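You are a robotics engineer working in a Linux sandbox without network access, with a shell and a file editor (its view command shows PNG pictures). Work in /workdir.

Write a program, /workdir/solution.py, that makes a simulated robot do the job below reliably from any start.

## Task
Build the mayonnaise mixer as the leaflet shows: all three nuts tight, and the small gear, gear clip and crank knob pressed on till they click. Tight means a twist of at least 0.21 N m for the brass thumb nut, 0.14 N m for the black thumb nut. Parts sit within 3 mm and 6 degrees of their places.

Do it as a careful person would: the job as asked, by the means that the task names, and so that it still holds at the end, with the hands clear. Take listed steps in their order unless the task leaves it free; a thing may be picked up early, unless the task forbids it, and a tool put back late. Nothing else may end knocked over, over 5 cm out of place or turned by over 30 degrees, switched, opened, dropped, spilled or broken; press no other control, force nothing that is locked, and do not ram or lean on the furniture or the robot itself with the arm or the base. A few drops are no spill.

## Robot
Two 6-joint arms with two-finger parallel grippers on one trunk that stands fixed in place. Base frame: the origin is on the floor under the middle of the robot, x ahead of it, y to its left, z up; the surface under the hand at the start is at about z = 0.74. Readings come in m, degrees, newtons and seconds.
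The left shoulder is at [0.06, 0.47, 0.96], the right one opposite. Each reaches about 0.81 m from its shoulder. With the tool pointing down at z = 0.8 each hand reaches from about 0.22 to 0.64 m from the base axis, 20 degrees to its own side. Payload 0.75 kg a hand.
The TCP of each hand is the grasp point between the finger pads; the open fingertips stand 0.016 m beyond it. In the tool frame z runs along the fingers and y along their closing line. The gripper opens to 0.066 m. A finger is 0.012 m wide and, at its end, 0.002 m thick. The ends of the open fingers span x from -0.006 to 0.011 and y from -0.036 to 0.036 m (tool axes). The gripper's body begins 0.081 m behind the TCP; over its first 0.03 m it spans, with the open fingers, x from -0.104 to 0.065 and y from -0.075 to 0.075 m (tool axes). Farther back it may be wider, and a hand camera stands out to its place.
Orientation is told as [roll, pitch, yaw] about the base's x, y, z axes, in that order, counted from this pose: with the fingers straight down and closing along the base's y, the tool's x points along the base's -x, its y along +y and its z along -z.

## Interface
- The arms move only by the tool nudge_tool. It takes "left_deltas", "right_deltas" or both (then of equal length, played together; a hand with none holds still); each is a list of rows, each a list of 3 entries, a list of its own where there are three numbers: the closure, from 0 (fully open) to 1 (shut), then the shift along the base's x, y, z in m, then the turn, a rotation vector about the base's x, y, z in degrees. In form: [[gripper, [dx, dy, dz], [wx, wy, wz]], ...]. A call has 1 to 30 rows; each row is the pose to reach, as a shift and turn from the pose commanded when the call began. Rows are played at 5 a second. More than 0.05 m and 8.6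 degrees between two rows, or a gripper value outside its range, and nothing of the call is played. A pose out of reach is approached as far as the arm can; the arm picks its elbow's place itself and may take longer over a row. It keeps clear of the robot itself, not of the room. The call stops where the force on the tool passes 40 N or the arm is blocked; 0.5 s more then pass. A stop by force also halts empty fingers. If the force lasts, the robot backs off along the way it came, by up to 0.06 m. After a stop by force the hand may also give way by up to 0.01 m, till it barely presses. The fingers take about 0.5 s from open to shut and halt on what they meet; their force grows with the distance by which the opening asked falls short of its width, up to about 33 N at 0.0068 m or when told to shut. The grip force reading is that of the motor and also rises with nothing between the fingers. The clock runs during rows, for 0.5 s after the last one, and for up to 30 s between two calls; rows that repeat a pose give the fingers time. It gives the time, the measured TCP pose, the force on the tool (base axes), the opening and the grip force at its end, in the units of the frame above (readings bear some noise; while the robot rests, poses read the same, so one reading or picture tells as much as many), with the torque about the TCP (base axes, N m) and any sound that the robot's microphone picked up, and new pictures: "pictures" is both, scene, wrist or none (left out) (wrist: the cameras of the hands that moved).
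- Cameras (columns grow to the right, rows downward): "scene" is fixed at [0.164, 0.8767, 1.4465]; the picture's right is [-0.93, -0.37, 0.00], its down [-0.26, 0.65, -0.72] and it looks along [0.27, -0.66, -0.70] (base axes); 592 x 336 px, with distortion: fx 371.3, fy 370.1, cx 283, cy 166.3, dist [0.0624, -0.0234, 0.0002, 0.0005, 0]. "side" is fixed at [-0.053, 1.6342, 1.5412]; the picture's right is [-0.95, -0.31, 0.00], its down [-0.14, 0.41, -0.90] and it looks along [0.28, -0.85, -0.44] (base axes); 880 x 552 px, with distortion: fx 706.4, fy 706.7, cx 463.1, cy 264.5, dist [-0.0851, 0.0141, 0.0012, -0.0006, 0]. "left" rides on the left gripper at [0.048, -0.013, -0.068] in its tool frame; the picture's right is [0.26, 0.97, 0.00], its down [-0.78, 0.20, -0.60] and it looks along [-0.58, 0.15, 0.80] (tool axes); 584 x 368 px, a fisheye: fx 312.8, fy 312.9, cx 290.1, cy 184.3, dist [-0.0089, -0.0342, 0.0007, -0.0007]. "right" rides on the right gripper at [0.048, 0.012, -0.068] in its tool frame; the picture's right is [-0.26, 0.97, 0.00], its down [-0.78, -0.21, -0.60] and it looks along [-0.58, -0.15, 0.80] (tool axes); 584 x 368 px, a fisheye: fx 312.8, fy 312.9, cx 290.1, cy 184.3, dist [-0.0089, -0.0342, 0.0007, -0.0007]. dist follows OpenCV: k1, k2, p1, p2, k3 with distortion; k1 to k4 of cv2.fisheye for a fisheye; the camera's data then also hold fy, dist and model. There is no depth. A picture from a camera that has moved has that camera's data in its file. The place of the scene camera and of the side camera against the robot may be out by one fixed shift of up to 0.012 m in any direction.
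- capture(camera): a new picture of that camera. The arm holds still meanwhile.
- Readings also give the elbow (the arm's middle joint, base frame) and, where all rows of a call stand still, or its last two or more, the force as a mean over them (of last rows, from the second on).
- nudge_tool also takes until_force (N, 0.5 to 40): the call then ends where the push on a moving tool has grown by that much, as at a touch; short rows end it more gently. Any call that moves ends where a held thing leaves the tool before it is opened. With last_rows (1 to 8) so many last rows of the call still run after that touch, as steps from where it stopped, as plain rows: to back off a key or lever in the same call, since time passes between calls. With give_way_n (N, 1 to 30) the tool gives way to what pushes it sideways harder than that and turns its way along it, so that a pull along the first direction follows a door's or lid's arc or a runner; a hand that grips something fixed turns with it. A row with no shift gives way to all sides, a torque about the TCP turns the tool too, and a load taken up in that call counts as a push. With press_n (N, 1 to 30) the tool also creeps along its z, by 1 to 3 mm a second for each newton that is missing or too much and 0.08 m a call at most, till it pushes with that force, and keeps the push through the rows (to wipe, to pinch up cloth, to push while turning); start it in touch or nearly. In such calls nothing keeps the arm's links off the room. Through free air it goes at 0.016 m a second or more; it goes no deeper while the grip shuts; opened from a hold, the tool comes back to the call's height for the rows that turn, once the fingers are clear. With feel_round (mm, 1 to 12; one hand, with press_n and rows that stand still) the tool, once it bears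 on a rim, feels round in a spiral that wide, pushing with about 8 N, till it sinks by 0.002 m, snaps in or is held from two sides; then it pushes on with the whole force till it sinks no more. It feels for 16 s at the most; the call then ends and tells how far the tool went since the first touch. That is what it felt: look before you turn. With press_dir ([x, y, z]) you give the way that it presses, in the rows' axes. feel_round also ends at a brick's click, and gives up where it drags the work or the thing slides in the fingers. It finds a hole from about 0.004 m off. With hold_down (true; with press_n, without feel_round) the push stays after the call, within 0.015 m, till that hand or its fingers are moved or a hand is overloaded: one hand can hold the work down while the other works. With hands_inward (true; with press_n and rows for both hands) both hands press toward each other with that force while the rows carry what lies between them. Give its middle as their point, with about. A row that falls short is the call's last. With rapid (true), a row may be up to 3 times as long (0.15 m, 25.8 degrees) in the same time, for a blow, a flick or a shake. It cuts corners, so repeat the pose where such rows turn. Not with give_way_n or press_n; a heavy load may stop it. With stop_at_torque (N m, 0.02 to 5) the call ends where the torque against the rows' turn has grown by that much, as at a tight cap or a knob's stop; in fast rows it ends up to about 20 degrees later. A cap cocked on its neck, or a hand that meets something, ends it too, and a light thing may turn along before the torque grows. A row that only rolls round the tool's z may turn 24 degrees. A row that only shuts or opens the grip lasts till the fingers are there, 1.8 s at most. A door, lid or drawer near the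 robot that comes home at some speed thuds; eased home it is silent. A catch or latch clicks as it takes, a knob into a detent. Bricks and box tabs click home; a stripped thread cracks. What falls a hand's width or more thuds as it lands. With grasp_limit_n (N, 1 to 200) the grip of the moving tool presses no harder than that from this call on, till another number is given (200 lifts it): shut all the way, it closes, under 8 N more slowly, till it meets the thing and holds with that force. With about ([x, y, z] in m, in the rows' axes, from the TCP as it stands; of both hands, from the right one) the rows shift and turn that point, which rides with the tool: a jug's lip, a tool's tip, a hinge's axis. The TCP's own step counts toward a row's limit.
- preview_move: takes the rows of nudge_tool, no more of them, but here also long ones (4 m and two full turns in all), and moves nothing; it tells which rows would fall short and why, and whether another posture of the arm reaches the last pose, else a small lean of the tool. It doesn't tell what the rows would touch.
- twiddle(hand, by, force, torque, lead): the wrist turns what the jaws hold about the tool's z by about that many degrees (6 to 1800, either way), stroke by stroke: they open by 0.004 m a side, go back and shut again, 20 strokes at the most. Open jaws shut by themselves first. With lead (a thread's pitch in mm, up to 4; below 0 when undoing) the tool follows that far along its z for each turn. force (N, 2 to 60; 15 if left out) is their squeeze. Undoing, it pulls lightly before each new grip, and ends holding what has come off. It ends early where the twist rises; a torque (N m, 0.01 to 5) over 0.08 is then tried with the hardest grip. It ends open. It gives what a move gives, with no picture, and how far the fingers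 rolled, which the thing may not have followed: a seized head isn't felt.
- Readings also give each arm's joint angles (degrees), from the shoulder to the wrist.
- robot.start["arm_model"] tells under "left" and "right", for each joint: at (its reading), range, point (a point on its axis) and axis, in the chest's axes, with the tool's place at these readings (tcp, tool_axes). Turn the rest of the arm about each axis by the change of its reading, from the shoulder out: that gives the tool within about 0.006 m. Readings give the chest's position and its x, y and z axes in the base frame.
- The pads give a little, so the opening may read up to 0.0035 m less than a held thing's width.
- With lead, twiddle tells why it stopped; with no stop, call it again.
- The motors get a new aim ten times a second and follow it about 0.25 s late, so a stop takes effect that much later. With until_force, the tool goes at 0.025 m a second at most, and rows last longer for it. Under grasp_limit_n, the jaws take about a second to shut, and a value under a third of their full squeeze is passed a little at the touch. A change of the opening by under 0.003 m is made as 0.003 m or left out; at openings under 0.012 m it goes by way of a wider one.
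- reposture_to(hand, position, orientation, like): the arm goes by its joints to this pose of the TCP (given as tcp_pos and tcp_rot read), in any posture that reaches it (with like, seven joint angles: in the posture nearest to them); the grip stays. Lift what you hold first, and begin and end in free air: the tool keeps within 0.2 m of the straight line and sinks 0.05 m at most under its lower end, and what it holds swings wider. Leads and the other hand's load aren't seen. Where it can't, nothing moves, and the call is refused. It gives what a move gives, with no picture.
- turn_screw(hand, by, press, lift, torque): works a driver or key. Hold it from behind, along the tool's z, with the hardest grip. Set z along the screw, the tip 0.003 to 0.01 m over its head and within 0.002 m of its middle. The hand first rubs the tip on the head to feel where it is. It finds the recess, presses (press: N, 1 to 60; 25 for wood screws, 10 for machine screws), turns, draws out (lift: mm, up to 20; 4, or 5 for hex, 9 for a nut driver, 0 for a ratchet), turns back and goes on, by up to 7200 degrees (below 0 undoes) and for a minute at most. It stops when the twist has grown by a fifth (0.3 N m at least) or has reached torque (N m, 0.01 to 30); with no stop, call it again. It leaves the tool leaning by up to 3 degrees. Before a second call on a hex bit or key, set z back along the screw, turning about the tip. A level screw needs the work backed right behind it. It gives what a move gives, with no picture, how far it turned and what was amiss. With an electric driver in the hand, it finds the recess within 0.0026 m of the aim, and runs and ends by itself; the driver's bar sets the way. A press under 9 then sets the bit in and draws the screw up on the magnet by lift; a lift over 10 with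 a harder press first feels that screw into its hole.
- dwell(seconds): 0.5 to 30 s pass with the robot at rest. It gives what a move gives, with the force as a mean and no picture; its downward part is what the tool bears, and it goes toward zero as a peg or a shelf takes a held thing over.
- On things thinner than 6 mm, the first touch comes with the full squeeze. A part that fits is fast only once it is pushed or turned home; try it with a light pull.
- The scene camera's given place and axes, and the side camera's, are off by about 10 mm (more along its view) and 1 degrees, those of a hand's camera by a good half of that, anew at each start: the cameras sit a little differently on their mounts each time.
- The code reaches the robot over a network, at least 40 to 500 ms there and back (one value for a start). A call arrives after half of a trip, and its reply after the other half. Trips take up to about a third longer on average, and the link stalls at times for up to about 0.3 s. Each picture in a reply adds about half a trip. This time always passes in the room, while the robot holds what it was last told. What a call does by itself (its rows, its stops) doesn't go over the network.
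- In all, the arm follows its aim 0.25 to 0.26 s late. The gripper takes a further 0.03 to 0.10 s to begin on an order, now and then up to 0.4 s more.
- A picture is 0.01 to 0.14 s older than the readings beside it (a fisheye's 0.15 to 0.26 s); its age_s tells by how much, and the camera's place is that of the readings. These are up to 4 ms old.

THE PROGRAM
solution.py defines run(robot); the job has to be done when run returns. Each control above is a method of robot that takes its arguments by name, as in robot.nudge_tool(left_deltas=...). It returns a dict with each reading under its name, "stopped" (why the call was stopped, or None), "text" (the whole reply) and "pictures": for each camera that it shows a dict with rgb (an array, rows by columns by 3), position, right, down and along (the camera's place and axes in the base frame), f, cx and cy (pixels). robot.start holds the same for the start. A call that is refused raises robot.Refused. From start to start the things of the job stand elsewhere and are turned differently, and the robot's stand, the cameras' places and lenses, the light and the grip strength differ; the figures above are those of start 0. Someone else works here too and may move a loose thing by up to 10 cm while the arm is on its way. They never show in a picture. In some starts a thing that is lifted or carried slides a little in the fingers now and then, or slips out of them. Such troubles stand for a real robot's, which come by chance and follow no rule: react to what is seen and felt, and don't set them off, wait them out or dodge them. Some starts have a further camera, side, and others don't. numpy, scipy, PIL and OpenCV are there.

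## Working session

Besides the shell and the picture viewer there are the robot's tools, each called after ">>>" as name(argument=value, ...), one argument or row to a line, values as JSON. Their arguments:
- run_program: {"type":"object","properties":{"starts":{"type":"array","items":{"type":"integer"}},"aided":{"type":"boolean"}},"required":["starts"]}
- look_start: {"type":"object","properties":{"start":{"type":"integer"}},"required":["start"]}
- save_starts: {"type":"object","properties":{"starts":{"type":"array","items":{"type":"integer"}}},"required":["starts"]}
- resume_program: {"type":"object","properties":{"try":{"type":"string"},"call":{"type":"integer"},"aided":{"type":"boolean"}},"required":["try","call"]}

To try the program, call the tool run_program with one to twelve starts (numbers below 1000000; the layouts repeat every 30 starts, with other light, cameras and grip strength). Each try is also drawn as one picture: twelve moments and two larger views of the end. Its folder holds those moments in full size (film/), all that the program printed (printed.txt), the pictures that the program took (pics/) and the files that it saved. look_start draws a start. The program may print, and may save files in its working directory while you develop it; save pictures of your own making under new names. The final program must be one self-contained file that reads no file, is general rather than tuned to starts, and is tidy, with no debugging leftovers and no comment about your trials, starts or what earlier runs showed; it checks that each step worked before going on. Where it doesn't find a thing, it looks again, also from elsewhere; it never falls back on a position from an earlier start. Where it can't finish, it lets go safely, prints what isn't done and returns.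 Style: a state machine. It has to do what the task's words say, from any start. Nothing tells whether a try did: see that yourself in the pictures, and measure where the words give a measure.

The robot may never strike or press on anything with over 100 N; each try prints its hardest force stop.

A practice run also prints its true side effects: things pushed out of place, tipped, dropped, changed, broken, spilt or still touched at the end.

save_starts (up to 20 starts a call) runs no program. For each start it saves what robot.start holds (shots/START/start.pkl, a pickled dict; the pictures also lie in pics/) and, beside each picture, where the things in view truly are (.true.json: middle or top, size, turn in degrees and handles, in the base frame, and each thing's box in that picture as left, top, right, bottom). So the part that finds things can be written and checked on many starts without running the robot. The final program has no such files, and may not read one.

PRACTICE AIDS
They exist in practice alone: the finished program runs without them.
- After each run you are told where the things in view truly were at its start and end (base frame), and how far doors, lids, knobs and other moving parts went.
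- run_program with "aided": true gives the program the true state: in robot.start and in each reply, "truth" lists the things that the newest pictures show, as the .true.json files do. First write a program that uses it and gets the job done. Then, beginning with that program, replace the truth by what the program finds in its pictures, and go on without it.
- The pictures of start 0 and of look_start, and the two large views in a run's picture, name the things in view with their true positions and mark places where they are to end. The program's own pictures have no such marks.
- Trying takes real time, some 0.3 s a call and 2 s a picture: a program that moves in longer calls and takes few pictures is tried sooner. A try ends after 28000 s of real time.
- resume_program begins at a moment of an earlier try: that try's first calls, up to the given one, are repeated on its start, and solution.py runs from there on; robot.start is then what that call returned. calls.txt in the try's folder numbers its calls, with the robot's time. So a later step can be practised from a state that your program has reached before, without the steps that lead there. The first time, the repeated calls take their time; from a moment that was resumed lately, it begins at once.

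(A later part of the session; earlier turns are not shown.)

>>> run_program(
  starts=[140,148,149,150,151,152,153,145,147,162,156,164],
  aided=true,
)

```text
start 140: the program ran to its end; ended at 1534 s after 572 calls; force stops 0; side effects: none; picture: runs/031_start140/film.png
truly, at the start (base frame, m): mixer jar middle [0.475, 0.038, 0.789], turned -90.0 degrees; beater middle [0.31, 0.022, 0.808], turned 179.0 degrees; splash collar middle [0.475, 0.183, 0.759], turned -90.0 degrees; gear deck middle [0.455, -0.402, 0.785], turned -90.0 degrees; middle gear middle [0.672, -0.423, 0.745], turned 30.0 degrees; large gear middle [0.299, -0.342, 0.763], turned -90.0 degrees; oil dripper middle [0.455, 0.28, 0.766], turned -88.0 degrees; drip needle middle [0.335, 0.116, 0.758], turned -1.0 degrees; lemon dripper middle [0.345, 0.236, 0.778], turned 47.0 degrees; drip needle middle [0.392, 0.146, 0.758], turned 170.0 degrees; brass thumb nut middle [0.274, -0.459, 0.759], turned -130.0 degrees; brass thumb nut middle [0.281, -0.539, 0.759], turned 130.0 degrees; small gear middle [0.495, -0.324, 0.762], turned -90.0 degrees; gear clip middle [0.311, -0.198, 0.759], turned 35.0 degrees; black thumb nut middle [0.294, -0.134, 0.759], turned -93.0 degrees; crank knob middle [0.29, -0.087, 0.781], turned -90.0 degrees
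truly, at the end (base frame, m): mixer jar middle [0.415, -0.152, 0.807], turned -166.0 degrees; beater middle [0.415, -0.153, 0.831], turned 164.0 degrees; splash collar middle [0.416, -0.153, 0.845], turned -46.0 degrees; gear deck middle [0.45, -0.153, 0.881], turned -90.0 degrees; middle gear middle [0.448, -0.152, 0.875], turned 41.0 degrees; large gear middle [0.508, -0.153, 0.881], turned -91.0 degrees; oil dripper middle [0.387, -0.129, 0.885], turned -29.0 degrees; drip needle middle [0.387, -0.176, 0.899], turned -150.0 degrees; lemon dripper middle [0.387, -0.177, 0.885], turned 107.0 degrees; drip needle middle [0.387, -0.131, 0.899], turned 30.0 degrees; brass thumb nut middle [0.399, -0.068, 0.877], turned 19.0 degrees; brass thumb nut middle [0.4, -0.238, 0.877], turned 143.0 degrees; small gear middle [0.415, -0.154, 0.881], turned -71.0 degrees; gear clip middle [0.448, -0.153, 0.888], turned 109.0 degrees; black thumb nut middle [0.509, -0.153, 0.9], turned -113.0 degrees; crank knob middle [0.537, -0.153, 0.906], turned -59.0 degrees
built

start 148: the program ran to its end; ended at 1710 s after 603 calls; force stops 0; side effects: none; picture: runs/031_start148/film.png
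truly, at the start (base frame, m): mixer jar middle [0.475, 0.038, 0.789], turned -90.0 degrees; beater middle [0.299, 0.018, 0.808], turned -64.0 degrees; splash collar middle [0.499, 0.188, 0.759], turned -3.0 degrees; gear deck middle [0.455, -0.402, 0.785], turned -90.0 degrees; middle gear middle [0.461, -0.595, 0.745], turned -21.0 degrees; large gear middle [0.299, -0.342, 0.763], turned -90.0 degrees; oil dripper middle [0.313, 0.331, 0.754], turned 165.0 degrees; drip needle middle [0.413, 0.264, 0.753], turned 170.0 degrees; lemon dripper middle [0.472, 0.283, 0.766], turned 79.0 degrees; drip needle middle [0.262, 0.11, 0.758], turned 169.0 degrees; brass thumb nut middle [0.297, -0.563, 0.75], turned 83.0 degrees; brass thumb nut middle [0.297, -0.418, 0.759], turned 157.0 degrees; small gear middle [0.555, -0.564, 0.75], turned 58.0 degrees; gear clip middle [0.29, -0.217, 0.759], turned -90.0 degrees; black thumb nut middle [0.29, -0.152, 0.759], turned -90.0 degrees; crank knob middle [0.29, -0.087, 0.781], turned -90.0 degrees
truly, at the end (base frame, m): mixer jar middle [0.415, -0.151, 0.807], turned -118.0 degrees; beater middle [0.415, -0.152, 0.831], turned -52.0 degrees; splash collar middle [0.415, -0.15, 0.845], turned 42.0 degrees; gear deck middle [0.449, -0.153, 0.881], turned -90.0 degrees; middle gear middle [0.448, -0.152, 0.875], turned 22.0 degrees; large gear middle [0.508, -0.152, 0.881], turned -91.0 degrees; oil dripper middle [0.387, -0.129, 0.885], turned 103.0 degrees; drip needle middle [0.386, -0.128, 0.899], turned -138.0 degrees; lemon dripper middle [0.386, -0.177, 0.885], turned -56.0 degrees; drip needle middle [0.385, -0.178, 0.899], turned 30.0 degrees; brass thumb nut middle [0.4, -0.237, 0.877], turned 176.0 degrees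; brass thumb nut middle [0.4, -0.067, 0.877], turned 139.0 degrees; small gear middle [0.414, -0.153, 0.881], turned 134.0 degrees; gear clip middle [0.448, -0.153, 0.888], turned 135.0 degrees; black thumb nut middle [0.508, -0.153, 0.9], turned -55.0 degrees; crank knob middle [0.537, -0.153, 0.906], turned -73.0 degrees
Setback: the needle is not where it was.
built

start 149: the program ran to its end; ended at 1988 s after 747 calls; force stops 0; side effects: none; picture: runs/031_start149/film.png
truly, at the start (base frame, m): mixer jar middle [0.525, 0.088, 0.789], turned -90.0 degrees; beater middle [0.335, 0.084, 0.808], turned -146.0 degrees; splash collar middle [0.42, 0.338, 0.753], turned -168.0 degrees; gear deck middle [0.505, -0.352, 0.785], turned -90.0 degrees; middle gear middle [0.515, -0.422, 0.757], turned -67.0 degrees; large gear middle [0.459, -0.517, 0.76], turned 179.0 degrees; oil dripper middle [0.525, 0.194, 0.778], turned 22.0 degrees; drip needle middle [0.375, 0.221, 0.758], turned -154.0 degrees; lemon dripper middle [0.321, 0.319, 0.766], turned 8.0 degrees; drip needle middle [0.561, 0.285, 0.758], turned 101.0 degrees; brass thumb nut middle [0.297, -0.411, 0.759], turned 31.0 degrees; brass thumb nut middle [0.318, -0.498, 0.759], turned -49.0 degrees; small gear middle [0.615, -0.145, 0.75], turned 136.0 degrees; gear clip middle [0.335, -0.051, 0.759], turned -83.0 degrees; black thumb nut middle [0.357, -0.106, 0.759], turned 101.0 degrees; crank knob middle [0.356, 0.009, 0.763], turned 54.0 degrees
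truly, at the end (base frame, m): mixer jar middle [0.464, -0.101, 0.807], turned -135.0 degrees; beater middle [0.464, -0.101, 0.831], turned -154.0 degrees; splash collar middle [0.463, -0.1, 0.845], turned 12.0 degrees; gear deck middle [0.5, -0.102, 0.881], turned -90.0 degrees; middle gear middle [0.498, -0.103, 0.875], turned -60.0 degrees; large gear middle [0.559, -0.102, 0.881], turned -91.0 degrees; oil dripper middle [0.437, -0.078, 0.885], turned 53.0 degrees; drip needle middle [0.437, -0.076, 0.899], turned 17.0 degrees; lemon dripper middle [0.437, -0.126, 0.885], turned 114.0 degrees; drip needle middle [0.435, -0.126, 0.899], turned 91.0 degrees; brass thumb nut middle [0.451, -0.017, 0.877], turned -87.0 degrees; brass thumb nut middle [0.449, -0.187, 0.877], turned -27.0 degrees; small gear middle [0.465, -0.102, 0.881], turned 104.0 degrees; gear clip middle [0.498, -0.102, 0.888], turned -69.0 degrees; black thumb nut middle [0.559, -0.102, 0.9], turned 145.0 degrees; crank knob middle [0.588, -0.103, 0.906], turned -130.0 degrees
Setback: the needle is not where it was.
Setback: the needle is not where it was.
built

start 150: the program ran to its end; ended at 1822 s after 766 calls; force stops 0; side effects: none; picture: runs/031_start150/film.png
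truly, at the start (base frame, m): mixer jar middle [0.525, 0.238, 0.789], turned -90.0 degrees; beater middle [0.336, 0.233, 0.808], turned 26.0 degrees; splash collar middle [0.545, 0.384, 0.759], turned -7.0 degrees; gear deck middle [0.505, -0.202, 0.785], turned -90.0 degrees; middle gear middle [0.506, -0.262, 0.757], turned 103.0 degrees; large gear middle [0.321, -0.149, 0.763], turned -94.0 degrees; oil dripper middle [0.439, 0.346, 0.778], turned 125.0 degrees; drip needle middle [0.434, 0.47, 0.746], turned 47.0 degrees; lemon dripper middle [0.387, 0.407, 0.778], turned -72.0 degrees; drip needle middle [0.417, 0.585, 0.746], turned 17.0 degrees; brass thumb nut middle [0.3, -0.275, 0.759], turned -39.0 degrees; brass thumb nut middle [0.489, -0.363, 0.75], turned 66.0 degrees; small gear middle [0.545, -0.124, 0.762], turned -90.0 degrees; gear clip middle [0.34, -0.017, 0.759], turned -90.0 degrees; black thumb nut middle [0.34, 0.048, 0.759], turned -90.0 degrees; crank knob middle [0.349, 0.092, 0.762], turned 117.0 degrees
truly, at the end (base frame, m): mixer jar middle [0.469, 0.05, 0.807], turned -119.0 degrees; beater middle [0.468, 0.05, 0.831], turned -30.0 degrees; splash collar middle [0.468, 0.049, 0.845], turned -77.0 degrees; gear deck middle [0.502, 0.051, 0.881], turned -88.0 degrees; middle gear middle [0.501, 0.05, 0.875], turned 100.0 degrees; large gear middle [0.562, 0.053, 0.881], turned -89.0 degrees; oil dripper middle [0.438, 0.073, 0.885], turned 95.0 degrees; drip needle middle [0.44, 0.024, 0.899], turned 3.0 degrees; lemon dripper middle [0.441, 0.025, 0.885], turned 154.0 degrees; drip needle middle [0.437, 0.072, 0.899], turned 152.0 degrees; brass thumb nut middle [0.449, 0.134, 0.877], turned -143.0 degrees; brass thumb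 nut middle [0.456, -0.035, 0.877], turned -169.0 degrees; small gear middle [0.468, 0.05, 0.881], turned -76.0 degrees; gear clip middle [0.501, 0.051, 0.888], turned -87.0 degrees; black thumb nut middle [0.561, 0.053, 0.9], turned -147.0 degrees; crank knob middle [0.591, 0.054, 0.906], turned -137.0 degrees
Setback: the fingers missed the middle gear.
built

start 151: the program ran to its end; ended at 1709 s after 772 calls; force stops 0; side effects: none; picture: runs/031_start151/film.png
truly, at the start (base frame, m): mixer jar middle [0.575, 0.138, 0.789], turned -90.0 degrees; beater middle [0.374, 0.113, 0.808], turned 111.0 degrees; splash collar middle [0.612, 0.306, 0.759], turned -24.0 degrees; gear deck middle [0.555, -0.302, 0.785], turned -90.0 degrees; middle gear middle [0.564, -0.35, 0.757], turned 147.0 degrees; large gear middle [0.399, -0.242, 0.763], turned -90.0 degrees; oil dripper middle [0.441, 0.34, 0.778], turned 109.0 degrees; drip needle middle [0.512, 0.317, 0.758], turned -53.0 degrees; lemon dripper middle [0.388, 0.252, 0.778], turned -122.0 degrees; drip needle middle [0.483, 0.201, 0.758], turned 136.0 degrees; brass thumb nut middle [0.354, -0.158, 0.759], turned 64.0 degrees; brass thumb nut middle [0.412, -0.443, 0.759], turned -180.0 degrees; small gear middle [0.595, -0.224, 0.762], turned -90.0 degrees; gear clip middle [0.39, -0.117, 0.759], turned -90.0 degrees; black thumb nut middle [0.39, -0.052, 0.759], turned -90.0 degrees; crank knob middle [0.39, 0.013, 0.781], turned -90.0 degrees
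truly, at the end (base frame, m): mixer jar middle [0.517, -0.053, 0.807], turned -90.0 degrees; beater middle [0.517, -0.053, 0.831], turned 73.0 degrees; splash collar middle [0.515, -0.053, 0.845], turned -112.0 degrees; gear deck middle [0.551, -0.055, 0.881], turned -92.0 degrees; middle gear middle [0.549, -0.055, 0.875], turned -168.0 degrees; large gear middle [0.611, -0.057, 0.881], turned -88.0 degrees; oil dripper middle [0.489, -0.029, 0.885], turned 178.0 degrees; drip needle middle [0.488, -0.03, 0.899], turned 58.0 degrees; lemon dripper middle [0.488, -0.076, 0.885], turned -63.0 degrees; drip needle middle [0.488, -0.078, 0.899], turned 74.0 degrees; brass thumb nut middle [0.505, 0.032, 0.877], turned 133.0 degrees; brass thumb nut middle [0.498, -0.138, 0.877], turned -121.0 degrees; small gear middle [0.517, -0.053, 0.881], turned -84.0 degrees; gear clip middle [0.55, -0.055, 0.888], turned -31.0 degrees; black thumb nut middle [0.61, -0.057, 0.9], turned -46.0 degrees; crank knob middle [0.64, -0.056, 0.906], turned -45.0 degrees
built

start 152: the program ran to its end; ended at 2011 s after 776 calls; force stops 0; side effects: none; picture: runs/031_start152/film.png
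truly, at the start (base frame, m): mixer jar middle [0.532, 0.145, 0.789], turned 171.0 degrees; beater middle [0.38, 0.154, 0.808], turned -86.0 degrees; splash collar middle [0.626, 0.317, 0.757], turned 57.0 degrees; gear deck middle [0.555, -0.302, 0.785], turned -90.0 degrees; middle gear middle [0.584, -0.423, 0.757], turned 96.0 degrees; large gear middle [0.392, -0.343, 0.763], turned 83.0 degrees; oil dripper middle [0.482, 0.386, 0.766], turned -13.0 degrees; drip needle middle [0.482, 0.342, 0.757], turned 60.0 degrees; lemon dripper middle [0.416, 0.221, 0.778], turned 180.0 degrees; drip needle middle [0.381, 0.327, 0.758], turned 38.0 degrees; brass thumb nut middle [0.346, -0.146, 0.759], turned 95.0 degrees; brass thumb nut middle [0.349, -0.436, 0.759], turned 129.0 degrees; small gear middle [0.595, -0.224, 0.762], turned -90.0 degrees; gear clip middle [0.39, -0.117, 0.759], turned -90.0 degrees; black thumb nut middle [0.39, -0.052, 0.759], turned -90.0 degrees; crank knob middle [0.396, 0.076, 0.762], turned -6.0 degrees
truly, at the end (base frame, m): mixer jar middle [0.516, -0.052, 0.807], turned 113.0 degrees; beater middle [0.516, -0.052, 0.831], turned -101.0 degrees; splash collar middle [0.515, -0.051, 0.845], turned -4.0 degrees; gear deck middle [0.551, -0.054, 0.881], turned -92.0 degrees; middle gear middle [0.549, -0.054, 0.875], turned 176.0 degrees; large gear middle [0.61, -0.057, 0.881], turned -93.0 degrees; oil dripper middle [0.49, -0.029, 0.885], turned -137.0 degrees; drip needle middle [0.492, -0.029, 0.899], turned 0.0 degrees; lemon dripper middle [0.487, -0.076, 0.885], turned 43.0 degrees; drip needle middle [0.486, -0.075, 0.899], turned 107.0 degrees; brass thumb nut middle [0.505, 0.032, 0.877], turned 162.0 degrees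; brass thumb nut middle [0.498, -0.138, 0.877], turned -74.0 degrees; small gear middle [0.516, -0.053, 0.881], turned -85.0 degrees; gear clip middle [0.549, -0.054, 0.888], turned -30.0 degrees; black thumb nut middle [0.61, -0.056, 0.9], turned -48.0 degrees; crank knob middle [0.639, -0.058, 0.906], turned 169.0 degrees
Setback: the large gear is not before the fingers.
Setback: the large gear is not where it was.
built

start 153: the program ran to its end; ended at 1871 s after 749 calls; force stops 0; side effects: none; picture: runs/031_start153/film.png
truly, at the start (base frame, m): mixer jar middle [0.495, 0.182, 0.789], turned -6.0 degrees; beater middle [0.343, 0.159, 0.808], turned 159.0 degrees; splash collar middle [0.587, 0.34, 0.755], turned -80.0 degrees; gear deck middle [0.505, -0.302, 0.785], turned -90.0 degrees; middle gear middle [0.668, -0.434, 0.745], turned 31.0 degrees; large gear middle [0.349, -0.242, 0.763], turned -90.0 degrees; oil dripper middle [0.413, 0.409, 0.754], turned 10.0 degrees; drip needle middle [0.297, 0.279, 0.755], turned -116.0 degrees; lemon dripper middle [0.343, 0.365, 0.766], turned 131.0 degrees; drip needle middle [0.501, 0.392, 0.746], turned 41.0 degrees; brass thumb nut middle [0.299, -0.38, 0.759], turned -149.0 degrees; brass thumb nut middle [0.313, -0.163, 0.759], turned 83.0 degrees; small gear middle [0.545, -0.224, 0.762], turned -90.0 degrees; gear clip middle [0.356, -0.139, 0.759], turned 43.0 degrees; black thumb nut middle [0.34, -0.052, 0.759], turned -90.0 degrees; crank knob middle [0.376, 0.081, 0.762], turned -178.0 degrees
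truly, at the end (base frame, m): mixer jar middle [0.466, -0.056, 0.807], turned -84.0 degrees; beater middle [0.466, -0.055, 0.831], turned 63.0 degrees; splash collar middle [0.465, -0.056, 0.845], turned 173.0 degrees; gear deck middle [0.502, -0.056, 0.881], turned -92.0 degrees; middle gear middle [0.5, -0.056, 0.875], turned 31.0 degrees; large gear middle [0.561, -0.058, 0.881], turned -99.0 degrees; oil dripper middle [0.441, -0.031, 0.885], turned -48.0 degrees; drip needle middle [0.439, -0.076, 0.899], turned 28.0 degrees; lemon dripper middle [0.439, -0.077, 0.885], turned -111.0 degrees; drip needle middle [0.442, -0.03, 0.899], turned 44.0 degrees; brass thumb nut middle [0.449, -0.14, 0.877], turned -164.0 degrees; brass thumb nut middle [0.455, 0.03, 0.877], turned 179.0 degrees; small gear middle [0.467, -0.055, 0.881], turned -66.0 degrees; gear clip middle [0.501, -0.056, 0.888], turned 84.0 degrees; black thumb nut middle [0.561, -0.059, 0.9], turned -32.0 degrees; crank knob middle [0.589, -0.063, 0.906], turned -117.0 degrees
Setback: the brass nut is not before the fingers.
Setback: the brass nut is not where it was.
built

start 145: the program ran to its end; ended at 1782 s after 719 calls; force stops 0; side effects: none; picture: runs/031_start145/film.png
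truly, at the start (base frame, m): mixer jar middle [0.561, 0.187, 0.789], turned 93.0 degrees; beater middle [0.322, 0.163, 0.808], turned -95.0 degrees; splash collar middle [0.562, 0.335, 0.759], turned 95.0 degrees; gear deck middle [0.505, -0.252, 0.785], turned -90.0 degrees; middle gear middle [0.52, -0.188, 0.757], turned 38.0 degrees; large gear middle [0.349, -0.192, 0.763], turned -90.0 degrees; oil dripper middle [0.396, 0.243, 0.778], turned -144.0 degrees; drip needle middle [0.325, 0.401, 0.753], turned -59.0 degrees; lemon dripper middle [0.406, 0.385, 0.778], turned 1.0 degrees; drip needle middle [0.385, 0.415, 0.746], turned 99.0 degrees; brass thumb nut middle [0.296, -0.294, 0.759], turned 104.0 degrees; brass thumb nut middle [0.44, -0.388, 0.759], turned -58.0 degrees; small gear middle [0.606, -0.384, 0.756], turned 175.0 degrees; gear clip middle [0.34, -0.067, 0.759], turned -90.0 degrees; black thumb nut middle [0.34, -0.002, 0.759], turned -90.0 degrees; crank knob middle [0.34, 0.063, 0.781], turned -90.0 degrees
truly, at the end (base frame, m): mixer jar middle [0.468, -0.001, 0.807], turned 65.0 degrees; beater middle [0.467, 0.0, 0.831], turned -147.0 degrees; splash collar middle [0.468, -0.001, 0.845], turned 126.0 degrees; gear deck middle [0.502, 0.001, 0.881], turned -88.0 degrees; middle gear middle [0.5, 0.0, 0.875], turned 47.0 degrees; large gear middle [0.561, 0.004, 0.881], turned -73.0 degrees; oil dripper middle [0.438, 0.022, 0.885], turned -83.0 degrees; drip needle middle [0.439, -0.026, 0.899], turned 91.0 degrees; lemon dripper middle [0.44, -0.026, 0.885], turned 47.0 degrees; drip needle middle [0.438, 0.021, 0.899], turned 138.0 degrees; brass thumb nut middle [0.45, 0.084, 0.877], turned 24.0 degrees; brass thumb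 nut middle [0.456, -0.085, 0.877], turned -42.0 degrees; small gear middle [0.466, 0.0, 0.881], turned -99.0 degrees; gear clip middle [0.5, 0.001, 0.888], turned -87.0 degrees; black thumb nut middle [0.561, 0.003, 0.9], turned -129.0 degrees; crank knob middle [0.589, 0.012, 0.906], turned -136.0 degrees
built

start 147: the program ran to its end; ended at 1629 s after 656 calls; force stops 0; side effects: none; picture: runs/031_start147/film.png
truly, at the start (base frame, m): mixer jar middle [0.509, 0.154, 0.789], turned -39.0 degrees; beater middle [0.335, 0.128, 0.808], turned -90.0 degrees; splash collar middle [0.475, 0.356, 0.757], turned -8.0 degrees; gear deck middle [0.455, -0.302, 0.785], turned -90.0 degrees; middle gear middle [0.496, -0.254, 0.757], turned -79.0 degrees; large gear middle [0.271, -0.319, 0.763], turned -96.0 degrees; oil dripper middle [0.298, 0.325, 0.778], turned 173.0 degrees; drip needle middle [0.444, 0.25, 0.758], turned 176.0 degrees; lemon dripper middle [0.386, 0.277, 0.766], turned -24.0 degrees; drip needle middle [0.231, 0.372, 0.77], turned 31.0 degrees; brass thumb nut middle [0.336, -0.447, 0.759], turned -1.0 degrees; brass thumb nut middle [0.407, -0.46, 0.754], turned -27.0 degrees; small gear middle [0.576, -0.315, 0.75], turned -123.0 degrees; gear clip middle [0.306, -0.137, 0.759], turned -106.0 degrees; black thumb nut middle [0.29, -0.052, 0.759], turned -90.0 degrees; crank knob middle [0.29, 0.013, 0.781], turned -90.0 degrees
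truly, at the end (base frame, m): mixer jar middle [0.415, -0.053, 0.807], turned -100.0 degrees; beater middle [0.415, -0.052, 0.831], turned -149.0 degrees; splash collar middle [0.414, -0.052, 0.845], turned -127.0 degrees; gear deck middle [0.45, -0.053, 0.881], turned -90.0 degrees; middle gear middle [0.448, -0.053, 0.875], turned -61.0 degrees; large gear middle [0.509, -0.053, 0.881], turned -91.0 degrees; oil dripper middle [0.388, -0.029, 0.885], turned -72.0 degrees; drip needle middle [0.385, -0.075, 0.899], turned 29.0 degrees; lemon dripper middle [0.387, -0.076, 0.885], turned 135.0 degrees; drip needle middle [0.388, -0.027, 0.899], turned 107.0 degrees; brass thumb nut middle [0.4, 0.033, 0.877], turned -108.0 degrees; brass thumb nut middle [0.4, -0.137, 0.877], turned 72.0 degrees; small gear middle [0.415, -0.052, 0.881], turned -75.0 degrees; gear clip middle [0.448, -0.053, 0.888], turned -44.0 degrees; black thumb nut middle [0.509, -0.053, 0.9], turned -17.0 degrees; crank knob middle [0.538, -0.053, 0.906], turned -48.0 degrees
Setback: the oil dripper does not go on.
built

start 162: the program ran to its end; ended at 2479 s after 913 calls; force stops 0; side effects: none; picture: runs/031_start162/film.png
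truly, at the start (base frame, m): mixer jar middle [0.559, 0.19, 0.789], turned 155.0 degrees; beater middle [0.387, 0.16, 0.808], turned 10.0 degrees; splash collar middle [0.626, 0.357, 0.755], turned 37.0 degrees; gear deck middle [0.555, -0.302, 0.785], turned -90.0 degrees; middle gear middle [0.708, -0.278, 0.745], turned 117.0 degrees; large gear middle [0.415, -0.258, 0.763], turned 88.0 degrees; oil dripper middle [0.485, 0.32, 0.778], turned 55.0 degrees; drip needle middle [0.37, 0.246, 0.758], turned -8.0 degrees; lemon dripper middle [0.385, 0.396, 0.755], turned -178.0 degrees; drip needle middle [0.349, 0.295, 0.757], turned 164.0 degrees; brass thumb nut middle [0.382, -0.382, 0.759], turned 106.0 degrees; brass thumb nut middle [0.489, -0.446, 0.759], turned -2.0 degrees; small gear middle [0.595, -0.224, 0.762], turned -90.0 degrees; gear clip middle [0.413, -0.118, 0.759], turned 165.0 degrees; black thumb nut middle [0.39, -0.052, 0.759], turned -90.0 degrees; crank knob middle [0.498, 0.087, 0.763], turned 94.0 degrees
truly, at the end (base frame, m): mixer jar middle [0.516, -0.053, 0.807], turned 78.0 degrees; beater middle [0.516, -0.054, 0.831], turned -35.0 degrees; splash collar middle [0.515, -0.053, 0.845], turned 54.0 degrees; gear deck middle [0.551, -0.055, 0.881], turned -92.0 degrees; middle gear middle [0.549, -0.055, 0.875], turned 107.0 degrees; large gear middle [0.61, -0.058, 0.881], turned -104.0 degrees; oil dripper middle [0.489, -0.03, 0.885], turned -47.0 degrees; drip needle middle [0.486, -0.075, 0.899], turned 39.0 degrees; lemon dripper middle [0.488, -0.076, 0.885], turned 3.0 degrees; drip needle middle [0.487, -0.029, 0.899], turned 17.0 degrees; brass thumb nut middle [0.504, 0.032, 0.877], turned -138.0 degrees; brass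 thumb nut middle [0.498, -0.138, 0.877], turned 11.0 degrees; small gear middle [0.516, -0.054, 0.881], turned -78.0 degrees; gear clip middle [0.549, -0.055, 0.888], turned -138.0 degrees; black thumb nut middle [0.61, -0.057, 0.9], turned -46.0 degrees; crank knob middle [0.638, -0.065, 0.907], turned -107.0 degrees
Setback: the brass nut does not go on.
Setback: the knob is not in its place.
Setback: the knob is not in its place.
Setback: the knob is not where it was.
Setback: the knob is not to be seen.
Setback: the knob is not where it was.
Setback: the knob is not where it was.
Not done: ['knob']

start 156: the program ran to its end; ended at 1967 s after 767 calls; force stops 0; side effects: none; picture: runs/031_start156/film.png
truly, at the start (base frame, m): mixer jar middle [0.525, 0.088, 0.789], turned -90.0 degrees; beater middle [0.337, 0.089, 0.808], turned 65.0 degrees; splash collar middle [0.549, 0.226, 0.759], turned 86.0 degrees; gear deck middle [0.504, -0.352, 0.785], turned -90.0 degrees; middle gear middle [0.721, -0.383, 0.745], turned -5.0 degrees; large gear middle [0.334, -0.264, 0.763], turned -1.0 degrees; oil dripper middle [0.312, 0.232, 0.778], turned -36.0 degrees; drip needle middle [0.38, 0.206, 0.758], turned 162.0 degrees; lemon dripper middle [0.333, 0.284, 0.778], turned 87.0 degrees; drip needle middle [0.314, 0.165, 0.758], turned -118.0 degrees; brass thumb nut middle [0.334, -0.432, 0.759], turned -92.0 degrees; brass thumb nut middle [0.356, -0.511, 0.753], turned -67.0 degrees; small gear middle [0.624, -0.365, 0.75], turned -25.0 degrees; gear clip middle [0.367, -0.155, 0.759], turned -157.0 degrees; black thumb nut middle [0.34, -0.102, 0.759], turned -90.0 degrees; crank knob middle [0.34, -0.037, 0.781], turned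 -90.0 degrees
truly, at the end (base frame, m): mixer jar middle [0.463, -0.099, 0.807], turned -134.0 degrees; beater middle [0.464, -0.1, 0.831], turned -96.0 degrees; splash collar middle [0.462, -0.098, 0.845], turned -3.0 degrees; gear deck middle [0.499, -0.101, 0.881], turned -90.0 degrees; middle gear middle [0.497, -0.101, 0.875], turned 10.0 degrees; large gear middle [0.558, -0.101, 0.881], turned -97.0 degrees; oil dripper middle [0.438, -0.076, 0.885], turned -135.0 degrees; drip needle middle [0.436, -0.076, 0.899], turned -48.0 degrees; lemon dripper middle [0.437, -0.125, 0.885], turned -94.0 degrees; drip needle middle [0.436, -0.123, 0.899], turned 45.0 degrees; brass thumb nut middle [0.449, -0.015, 0.877], turned 164.0 degrees; brass thumb nut middle [0.449, -0.185, 0.877], turned 34.0 degrees; small gear middle [0.464, -0.1, 0.881], turned 29.0 degrees; gear clip middle [0.498, -0.101, 0.888], turned -83.0 degrees; black thumb nut middle [0.558, -0.101, 0.9], turned -26.0 degrees; crank knob middle [0.586, -0.105, 0.906], turned -62.0 degrees
Setback: the beater is not where it was.
Setback: the beater is not to be seen.
built

start 164: the program ran to its end; ended at 2081 s after 760 calls; force stops 0; side effects: none; picture: runs/031_start164/film.png
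truly, at the start (base frame, m): mixer jar middle [0.525, 0.188, 0.789], turned -90.0 degrees; beater middle [0.361, 0.176, 0.808], turned 163.0 degrees; splash collar middle [0.542, 0.402, 0.758], turned 120.0 degrees; gear deck middle [0.505, -0.252, 0.785], turned -90.0 degrees; middle gear middle [0.599, -0.378, 0.755], turned 48.0 degrees; large gear middle [0.352, -0.173, 0.763], turned 99.0 degrees; oil dripper middle [0.519, 0.286, 0.778], turned 180.0 degrees; drip needle middle [0.316, 0.308, 0.758], turned 20.0 degrees; lemon dripper middle [0.315, 0.352, 0.778], turned 156.0 degrees; drip needle middle [0.351, 0.253, 0.758], turned 140.0 degrees; brass thumb nut middle [0.319, -0.355, 0.759], turned -176.0 degrees; brass thumb nut middle [0.427, -0.41, 0.754], turned -26.0 degrees; small gear middle [0.636, -0.273, 0.75], turned 172.0 degrees; gear clip middle [0.34, -0.067, 0.759], turned -90.0 degrees; black thumb nut middle [0.357, -0.023, 0.759], turned -159.0 degrees; crank knob middle [0.358, 0.086, 0.763], turned -83.0 degrees
truly, at the end (base frame, m): mixer jar middle [0.468, 0.002, 0.807], turned -132.0 degrees; beater middle [0.467, 0.002, 0.831], turned 89.0 degrees; splash collar middle [0.468, 0.001, 0.845], turned -12.0 degrees; gear deck middle [0.501, 0.004, 0.881], turned -87.0 degrees; middle gear middle [0.499, 0.003, 0.875], turned 59.0 degrees; large gear middle [0.56, 0.006, 0.881], turned 31.0 degrees; oil dripper middle [0.437, 0.025, 0.885], turned 124.0 degrees; drip needle middle [0.435, 0.025, 0.899], turned 108.0 degrees; lemon dripper middle [0.439, -0.024, 0.885], turned -60.0 degrees; drip needle middle [0.438, -0.024, 0.899], turned 47.0 degrees; brass thumb nut middle [0.448, 0.087, 0.877], turned 78.0 degrees; brass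 thumb nut middle [0.456, -0.083, 0.877], turned 81.0 degrees; small gear middle [0.467, 0.002, 0.881], turned -149.0 degrees; gear clip middle [0.499, 0.003, 0.888], turned -89.0 degrees; black thumb nut middle [0.56, 0.006, 0.9], turned -178.0 degrees; crank knob middle [0.545, 0.031, 0.906], turned 118.0 degrees
Setback: the lemon dripper does not go on.
built
```

```bash
cd /workdir; awk '/STATE look_at_part knob/{f=1} f' runs/031_start162/log.txt | cut -c1-200 | head -90
```

```text
[685 1721s cpu171] STATE look_at_part knob
[688 1739s cpu171] spot knob 0.58 497 [-0.4  -3.02 -0.2 ] 85.66 -0.06
[688 1739s cpu171] STATE plan_move knob
[688 1739s cpu172] plan left inf least 3.96 2.02 lean 0 [ 0.  0. 42.] 37
[688 1739s cpu172] stopover 11.41 ('left', -84, array([-107.,  138.,    8.]), np.float64(85.0))
[688 1739s cpu172] STATE take_part knob
[689 1746s cpu172] last look 0.77 219 [ 0.3   1.18  0.21 -0.04 -0.35  0.18]
[696 1754s cpu172] gripped 21.3 23 [-1.09 -1.87 -1.1  -0.37 -0.04  0.16] 30.0
[697 1757s cpu173] in hand 0.74 198 21.3 [-0.39  0.3  -0.11  0.05  1.33 -0.26]
[697 1757s cpu173] STATE put_down knob
[697 1757s cpu173] route 19 -1.9 21.35 22.8 24.18
[699 1765s cpu173] in hand 0.77 199 21.3 [ 0.11 -0.07 -0.37 -0.01  0.05  0.06]
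[702 1771s cpu173] put down [-0.33 -0.77  0.9   0.14  0.15 -0.16]
[705 1775s cpu173] STATE choose_part knob
[705 1775s cpu173] STATE look_at_part knob
[707 1783s cpu174] spot knob 0.67 475 [-2.37  3.74 -0.41] 85.25 0.63
[707 1783s cpu174] STATE plan_move knob
[707 1783s cpu174] plan right 4.14 least 1.93 2.02 lean -52 [ 0.  0. 42.] 37
[709 1792s cpu174] STATE take_part knob
[710 1799s cpu174] last look 0.67 220 [-0.15  0.33 -1.14  0.19 -0.4  -0.17]
[716 1806s cpu174] gripped 21.3 23 [ 0.24 -0.45  1.31 -0.03  0.46  0.27] 30.2
[717 1809s cpu174] in hand 0.74 178 21.3 [ 0.85  0.24 -1.19  0.08 -1.54 -0.28]
[717 1809s cpu174] STATE carry_part knob
[719 1818s cpu175] in hand 0.71 173 21.3 [-1.47 -0.68  4.94 -0.15  3.83  0.49]
[720 1820s cpu175] in hand 0.81 173 21.3 [-0.07  0.05  0.06  0.03  0.11 -0.09]
[720 1820s cpu175] parent 0.86 21 [-0.66 -0.24 -0.13  0.02 -0.08 -0.  ]
[720 1820s cpu175] STATE fit_part knob
[724 1825s cpu175] aimed [ 2.51  0.39 18.62  0.78  0.08 -0.44]
[725 1827s cpu175] entering 0 -3.56 [1.04 0.38]
[726 1828s cpu175] entering 2 -12.36 [-0.39 -5.62]
[726 1828s cpu175] STATE press_part knob
[726 1828s cpu175] seating 3 [-0.39 -5.62  0.14  0.01  1.07  0.04]
[727 1831s cpu175] press 9.0 [ 0.35 -4.18 -1.22  1.38  1.31 -0.15] {}
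[728 1833s cpu175] press 13.0 [ 0.54 -4.   -1.    2.55  1.32 -0.37] {}
[729 1835s cpu175] press 17.0 [ 0.72 -4.12 -1.01  3.58  1.35 -0.56] {}
[730 1838s cpu175] press 21.0 [ 1.67 -3.33 -1.15  4.81  1.6  -0.75] {}
[731 1840s cpu175] press 25.0 [ 1.57 -3.32 -1.14  5.83  2.23 -0.92] {}
[732 1842s cpu175] press 29.0 [ 0.79 -3.82 -1.19  6.67  2.86 -0.92] {}
[736 1848s cpu175] STATE check_part knob
[738 1858s cpu175] mixer 0.85 333 [-0.17 -0.23  1.53  0.08  0.12  0.14] base [ 0.93 -2.18] -2.14
[738 1858s cpu176] crank 0.69 -3.66 -2.7
[738 1858s cpu176] CHECK knob 0.34 388 [1.63 0.79 0.68] 6.23 TRUE [123 -13 155] z [129 181] tilt 0
[738 1858s cpu176] SETBACK the knob is not in its place
[738 1858s cpu176] STATE recover knob
[738 1858s cpu176] STATE choose_part knob
[738 1858s cpu176] STATE find_base knob
[740 1867s cpu176] mixer 0.82 621 [ 0.05 -0.01 -0.28  0.15  0.06  0.14] base [ 0.93 -2.18] -2.14
[740 1867s cpu176] BASE TRUE [ 36  -3 129] z [108 150] tilt 0 [-92.0]
[740 1867s cpu176] STATE choose_part knob
[740 1867s cpu176] STATE check_part knob
[742 1874s cpu177] mixer 0.85 527 [-0.19  0.1   1.54 -0.06  0.07  0.15] base [ 0.93 -2.18] -2.14
[742 1874s cpu177] crank 0.63 -3.7 -3.66
[742 1874s cpu177] CHECK knob 0.22 344 [-1.32  5.3  -1.84] 10.5 TRUE [123 -13 155] z [129 181] tilt 0
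[742 1874s cpu177] SETBACK the knob is not in its place
[742 1874s cpu177] STATE recover knob
[742 1874s cpu177] STATE choose_part knob
[742 1874s cpu177] STATE find_base knob
[744 1883s cpu178] mixer 0.81 580 [-0.03  0.19 -0.25  0.07  0.05  0.14] base [ 0.93 -2.18] -2.14
[744 1883s cpu178] BASE TRUE [ 36  -3 129] z [108 150] tilt 0 [-92.0]
[744 1883s cpu178] STATE choose_part knob
[744 1883s cpu178] STATE search_part knob
[748 1896s cpu204] claim knob 0.42 [-45.17  57.79 129.61] True
[748 1896s cpu204] STATE look_at_part knob
[750 1926s cpu205] spot knob 0.13 412 [ 8.79 16.43 -2.56] 86.82 0.0
[750 1926s cpu205] SETBACK the knob is not where it was
[750 1926s cpu205] STATE recover knob
[750 1926s cpu205] STATE choose_part knob
[750 1926s cpu205] STATE search_part knob
[778 2019s cpu283] SETBACK the knob is not to be seen
[778 2019s cpu283] STATE recover knob
[778 2019s cpu283] STATE choose_part knob
[778 2019s cpu283] STATE search_part knob
[782 2061s cpu340] claim knob 0.24 [  76.66 -110.31   32.79] True
[782 2061s cpu340] STATE look_at_part knob
[785 2106s cpu341] spot knob 0.13 332 [ -0.65  -7.87 -17.23] 67.4 -3.02
[785 2106s cpu341] SETBACK the knob is not where it was
[785 2106s cpu341] STATE recover knob
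[785 2106s cpu341] STATE choose_part knob
[785 2106s cpu341] STATE search_part knob
[813 2195s cpu400] claim knob 0.36 [ 21.66 712.14   9.35] True
[813 2195s cpu400] claim knob 0.35 [  -1.94 -137.11   15.62] False
[813 2195s cpu400] claim knob 0.35 [  -1.94 -137.11   15.62] False
[813 2195s cpu400] STATE look_at_part knob
[815 2232s cpu401] spot knob 0.16 465 [  9.6  -12.03  -7.46] 104.18 -2.54
[815 2232s cpu401] SETBACK the knob is not where it was
[815 2232s cpu401] STATE give_up knob
[815 2232s cpu401] SKIPPED knob
[815 2232s cpu401] STATE choose_part knob
[815 2232s cpu401] STATE look_at_part oil dripper
[817 2240s cpu401] spot oil dripper 0.86 430 [-0.01 -0.24 -1.24] 0.42 -1.27
```

```bash
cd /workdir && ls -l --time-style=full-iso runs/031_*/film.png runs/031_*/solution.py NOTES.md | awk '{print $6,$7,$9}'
```

```text
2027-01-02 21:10:31.621555233 NOTES.md
1970-01-01 00:00:00.000000000 runs/031_start140/film.png
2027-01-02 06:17:05.220130351 runs/031_start140/solution.py
1970-01-01 00:00:00.000000000 runs/031_start145/film.png
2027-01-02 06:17:22.791774784 runs/031_start145/solution.py
1970-01-01 00:00:00.000000000 runs/031_start147/film.png
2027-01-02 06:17:28.250036809 runs/031_start147/solution.py
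1970-01-01 00:00:00.000000000 runs/031_start148/film.png
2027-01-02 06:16:51.026549717 runs/031_start148/solution.py
1970-01-01 00:00:00.000000000 runs/031_start149/film.png
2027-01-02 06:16:51.943595477 runs/031_start149/solution.py
1970-01-01 00:00:00.000000000 runs/031_start150/film.png
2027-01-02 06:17:31.999751575 runs/031_start150/solution.py
1970-01-01 00:00:00.000000000 runs/031_start151/film.png
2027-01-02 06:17:29.025582233 runs/031_start151/solution.py
1970-01-01 00:00:00.000000000 runs/031_start152/film.png
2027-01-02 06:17:09.877145024 runs/031_start152/solution.py
1970-01-01 00:00:00.000000000 runs/031_start153/film.png
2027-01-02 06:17:07.432187720 runs/031_start153/solution.py
1970-01-01 00:00:00.000000000 runs/031_start156/film.png
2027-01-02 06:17:09.603063690 runs/031_start156/solution.py
1970-01-01 00:00:00.000000000 runs/031_start162/film.png
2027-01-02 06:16:52.230330816 runs/031_start162/solution.py
1970-01-01 00:00:00.000000000 runs/031_start164/film.png
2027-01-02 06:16:51.128740951 runs/031_start164/solution.py
```

```bash
cd /workdir && ls -l --time-style=full-iso runs/031_*/log.txt runs/030_start1*/log.txt runs/030_start1*/solution.py | awk '{print $6,$7,$9}'; grep -rn -i "until\|minutes" runs/031_start140/printed.txt runs/031_start140/calls.txt | head -3; cat dev/build.py
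```

```text
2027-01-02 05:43:33.807522446 runs/030_start100/log.txt
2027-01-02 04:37:07.567376753 runs/030_start100/solution.py
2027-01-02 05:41:52.947518760 runs/030_start106/log.txt
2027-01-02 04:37:02.858684250 runs/030_start106/solution.py
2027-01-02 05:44:32.663524598 runs/030_start111/log.txt
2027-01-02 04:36:51.451259620 runs/030_start111/solution.py
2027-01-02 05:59:21.113102027 runs/030_start114/log.txt
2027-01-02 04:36:36.230406137 runs/030_start114/solution.py
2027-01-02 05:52:49.839542769 runs/030_start127/log.txt
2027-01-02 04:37:05.746056038 runs/030_start127/solution.py
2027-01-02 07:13:12.443719031 runs/031_start140/log.txt
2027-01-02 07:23:52.163756139 runs/031_start145/log.txt
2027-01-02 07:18:44.787731178 runs/031_start147/log.txt
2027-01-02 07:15:43.907724567 runs/031_start148/log.txt
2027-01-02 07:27:19.451749989 runs/031_start149/log.txt
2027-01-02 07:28:01.415751522 runs/031_start150/log.txt
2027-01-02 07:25:30.375746002 runs/031_start151/log.txt
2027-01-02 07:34:13.631765127 runs/031_start152/log.txt
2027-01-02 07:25:54.367746879 runs/031_start153/log.txt
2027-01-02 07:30:58.575757997 runs/031_start156/log.txt
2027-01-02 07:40:38.271779185 runs/031_start162/log.txt
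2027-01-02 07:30:03.039755968 runs/031_start164/log.txt
"""python3 dev/build.py [main.py] [run call] : src + harness + main -> solution.py ; no args: final build"""
import sys,glob,re
src=''.join(open(f).read() for f in sorted(glob.glob('/workdir/src/[0-9]*.py')))
if len(sys.argv)>1:
    src+=open('/workdir/dev/harness.py').read()
    if len(sys.argv)>2:
        import pickle
        class U(pickle.Unpickler): pass
        L=[]
        for run,n in zip(sys.argv[2::2],sys.argv[3::2]):
            c=[c for c in pickle.load(open(f'/workdir/runs/{run}/log.pkl','rb'))['calls'] if c['n']<=int(n) and 'left_tcp_pos' in c['rep']][-1]['rep']
            L.append((f'/workdir/runs/{run}',int(n),list(c['left_tcp_pos'])+list(c['right_tcp_pos'])))
        src+=f"RESUMES={L}\n"
    src+=open(sys.argv[1]).read()
else:
    out=[]; 
    for l in src.split('\n'):
        if re.match(r'\s*(note|checkpoint)\(',l): continue
        out.append(l)
    src='\n'.join(out).rstrip()+'\n'
src="import os as _o\nfor _k in ('OMP_NUM_THREADS','OPENBLAS_NUM_THREADS'): _o.environ[_k]='1'\n"*(len(sys.argv)>1)+src
compile(src,'solution.py','exec'); open('/workdir/solution.py','w').write(src); print(len(src.split('\n')),'lines')
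```

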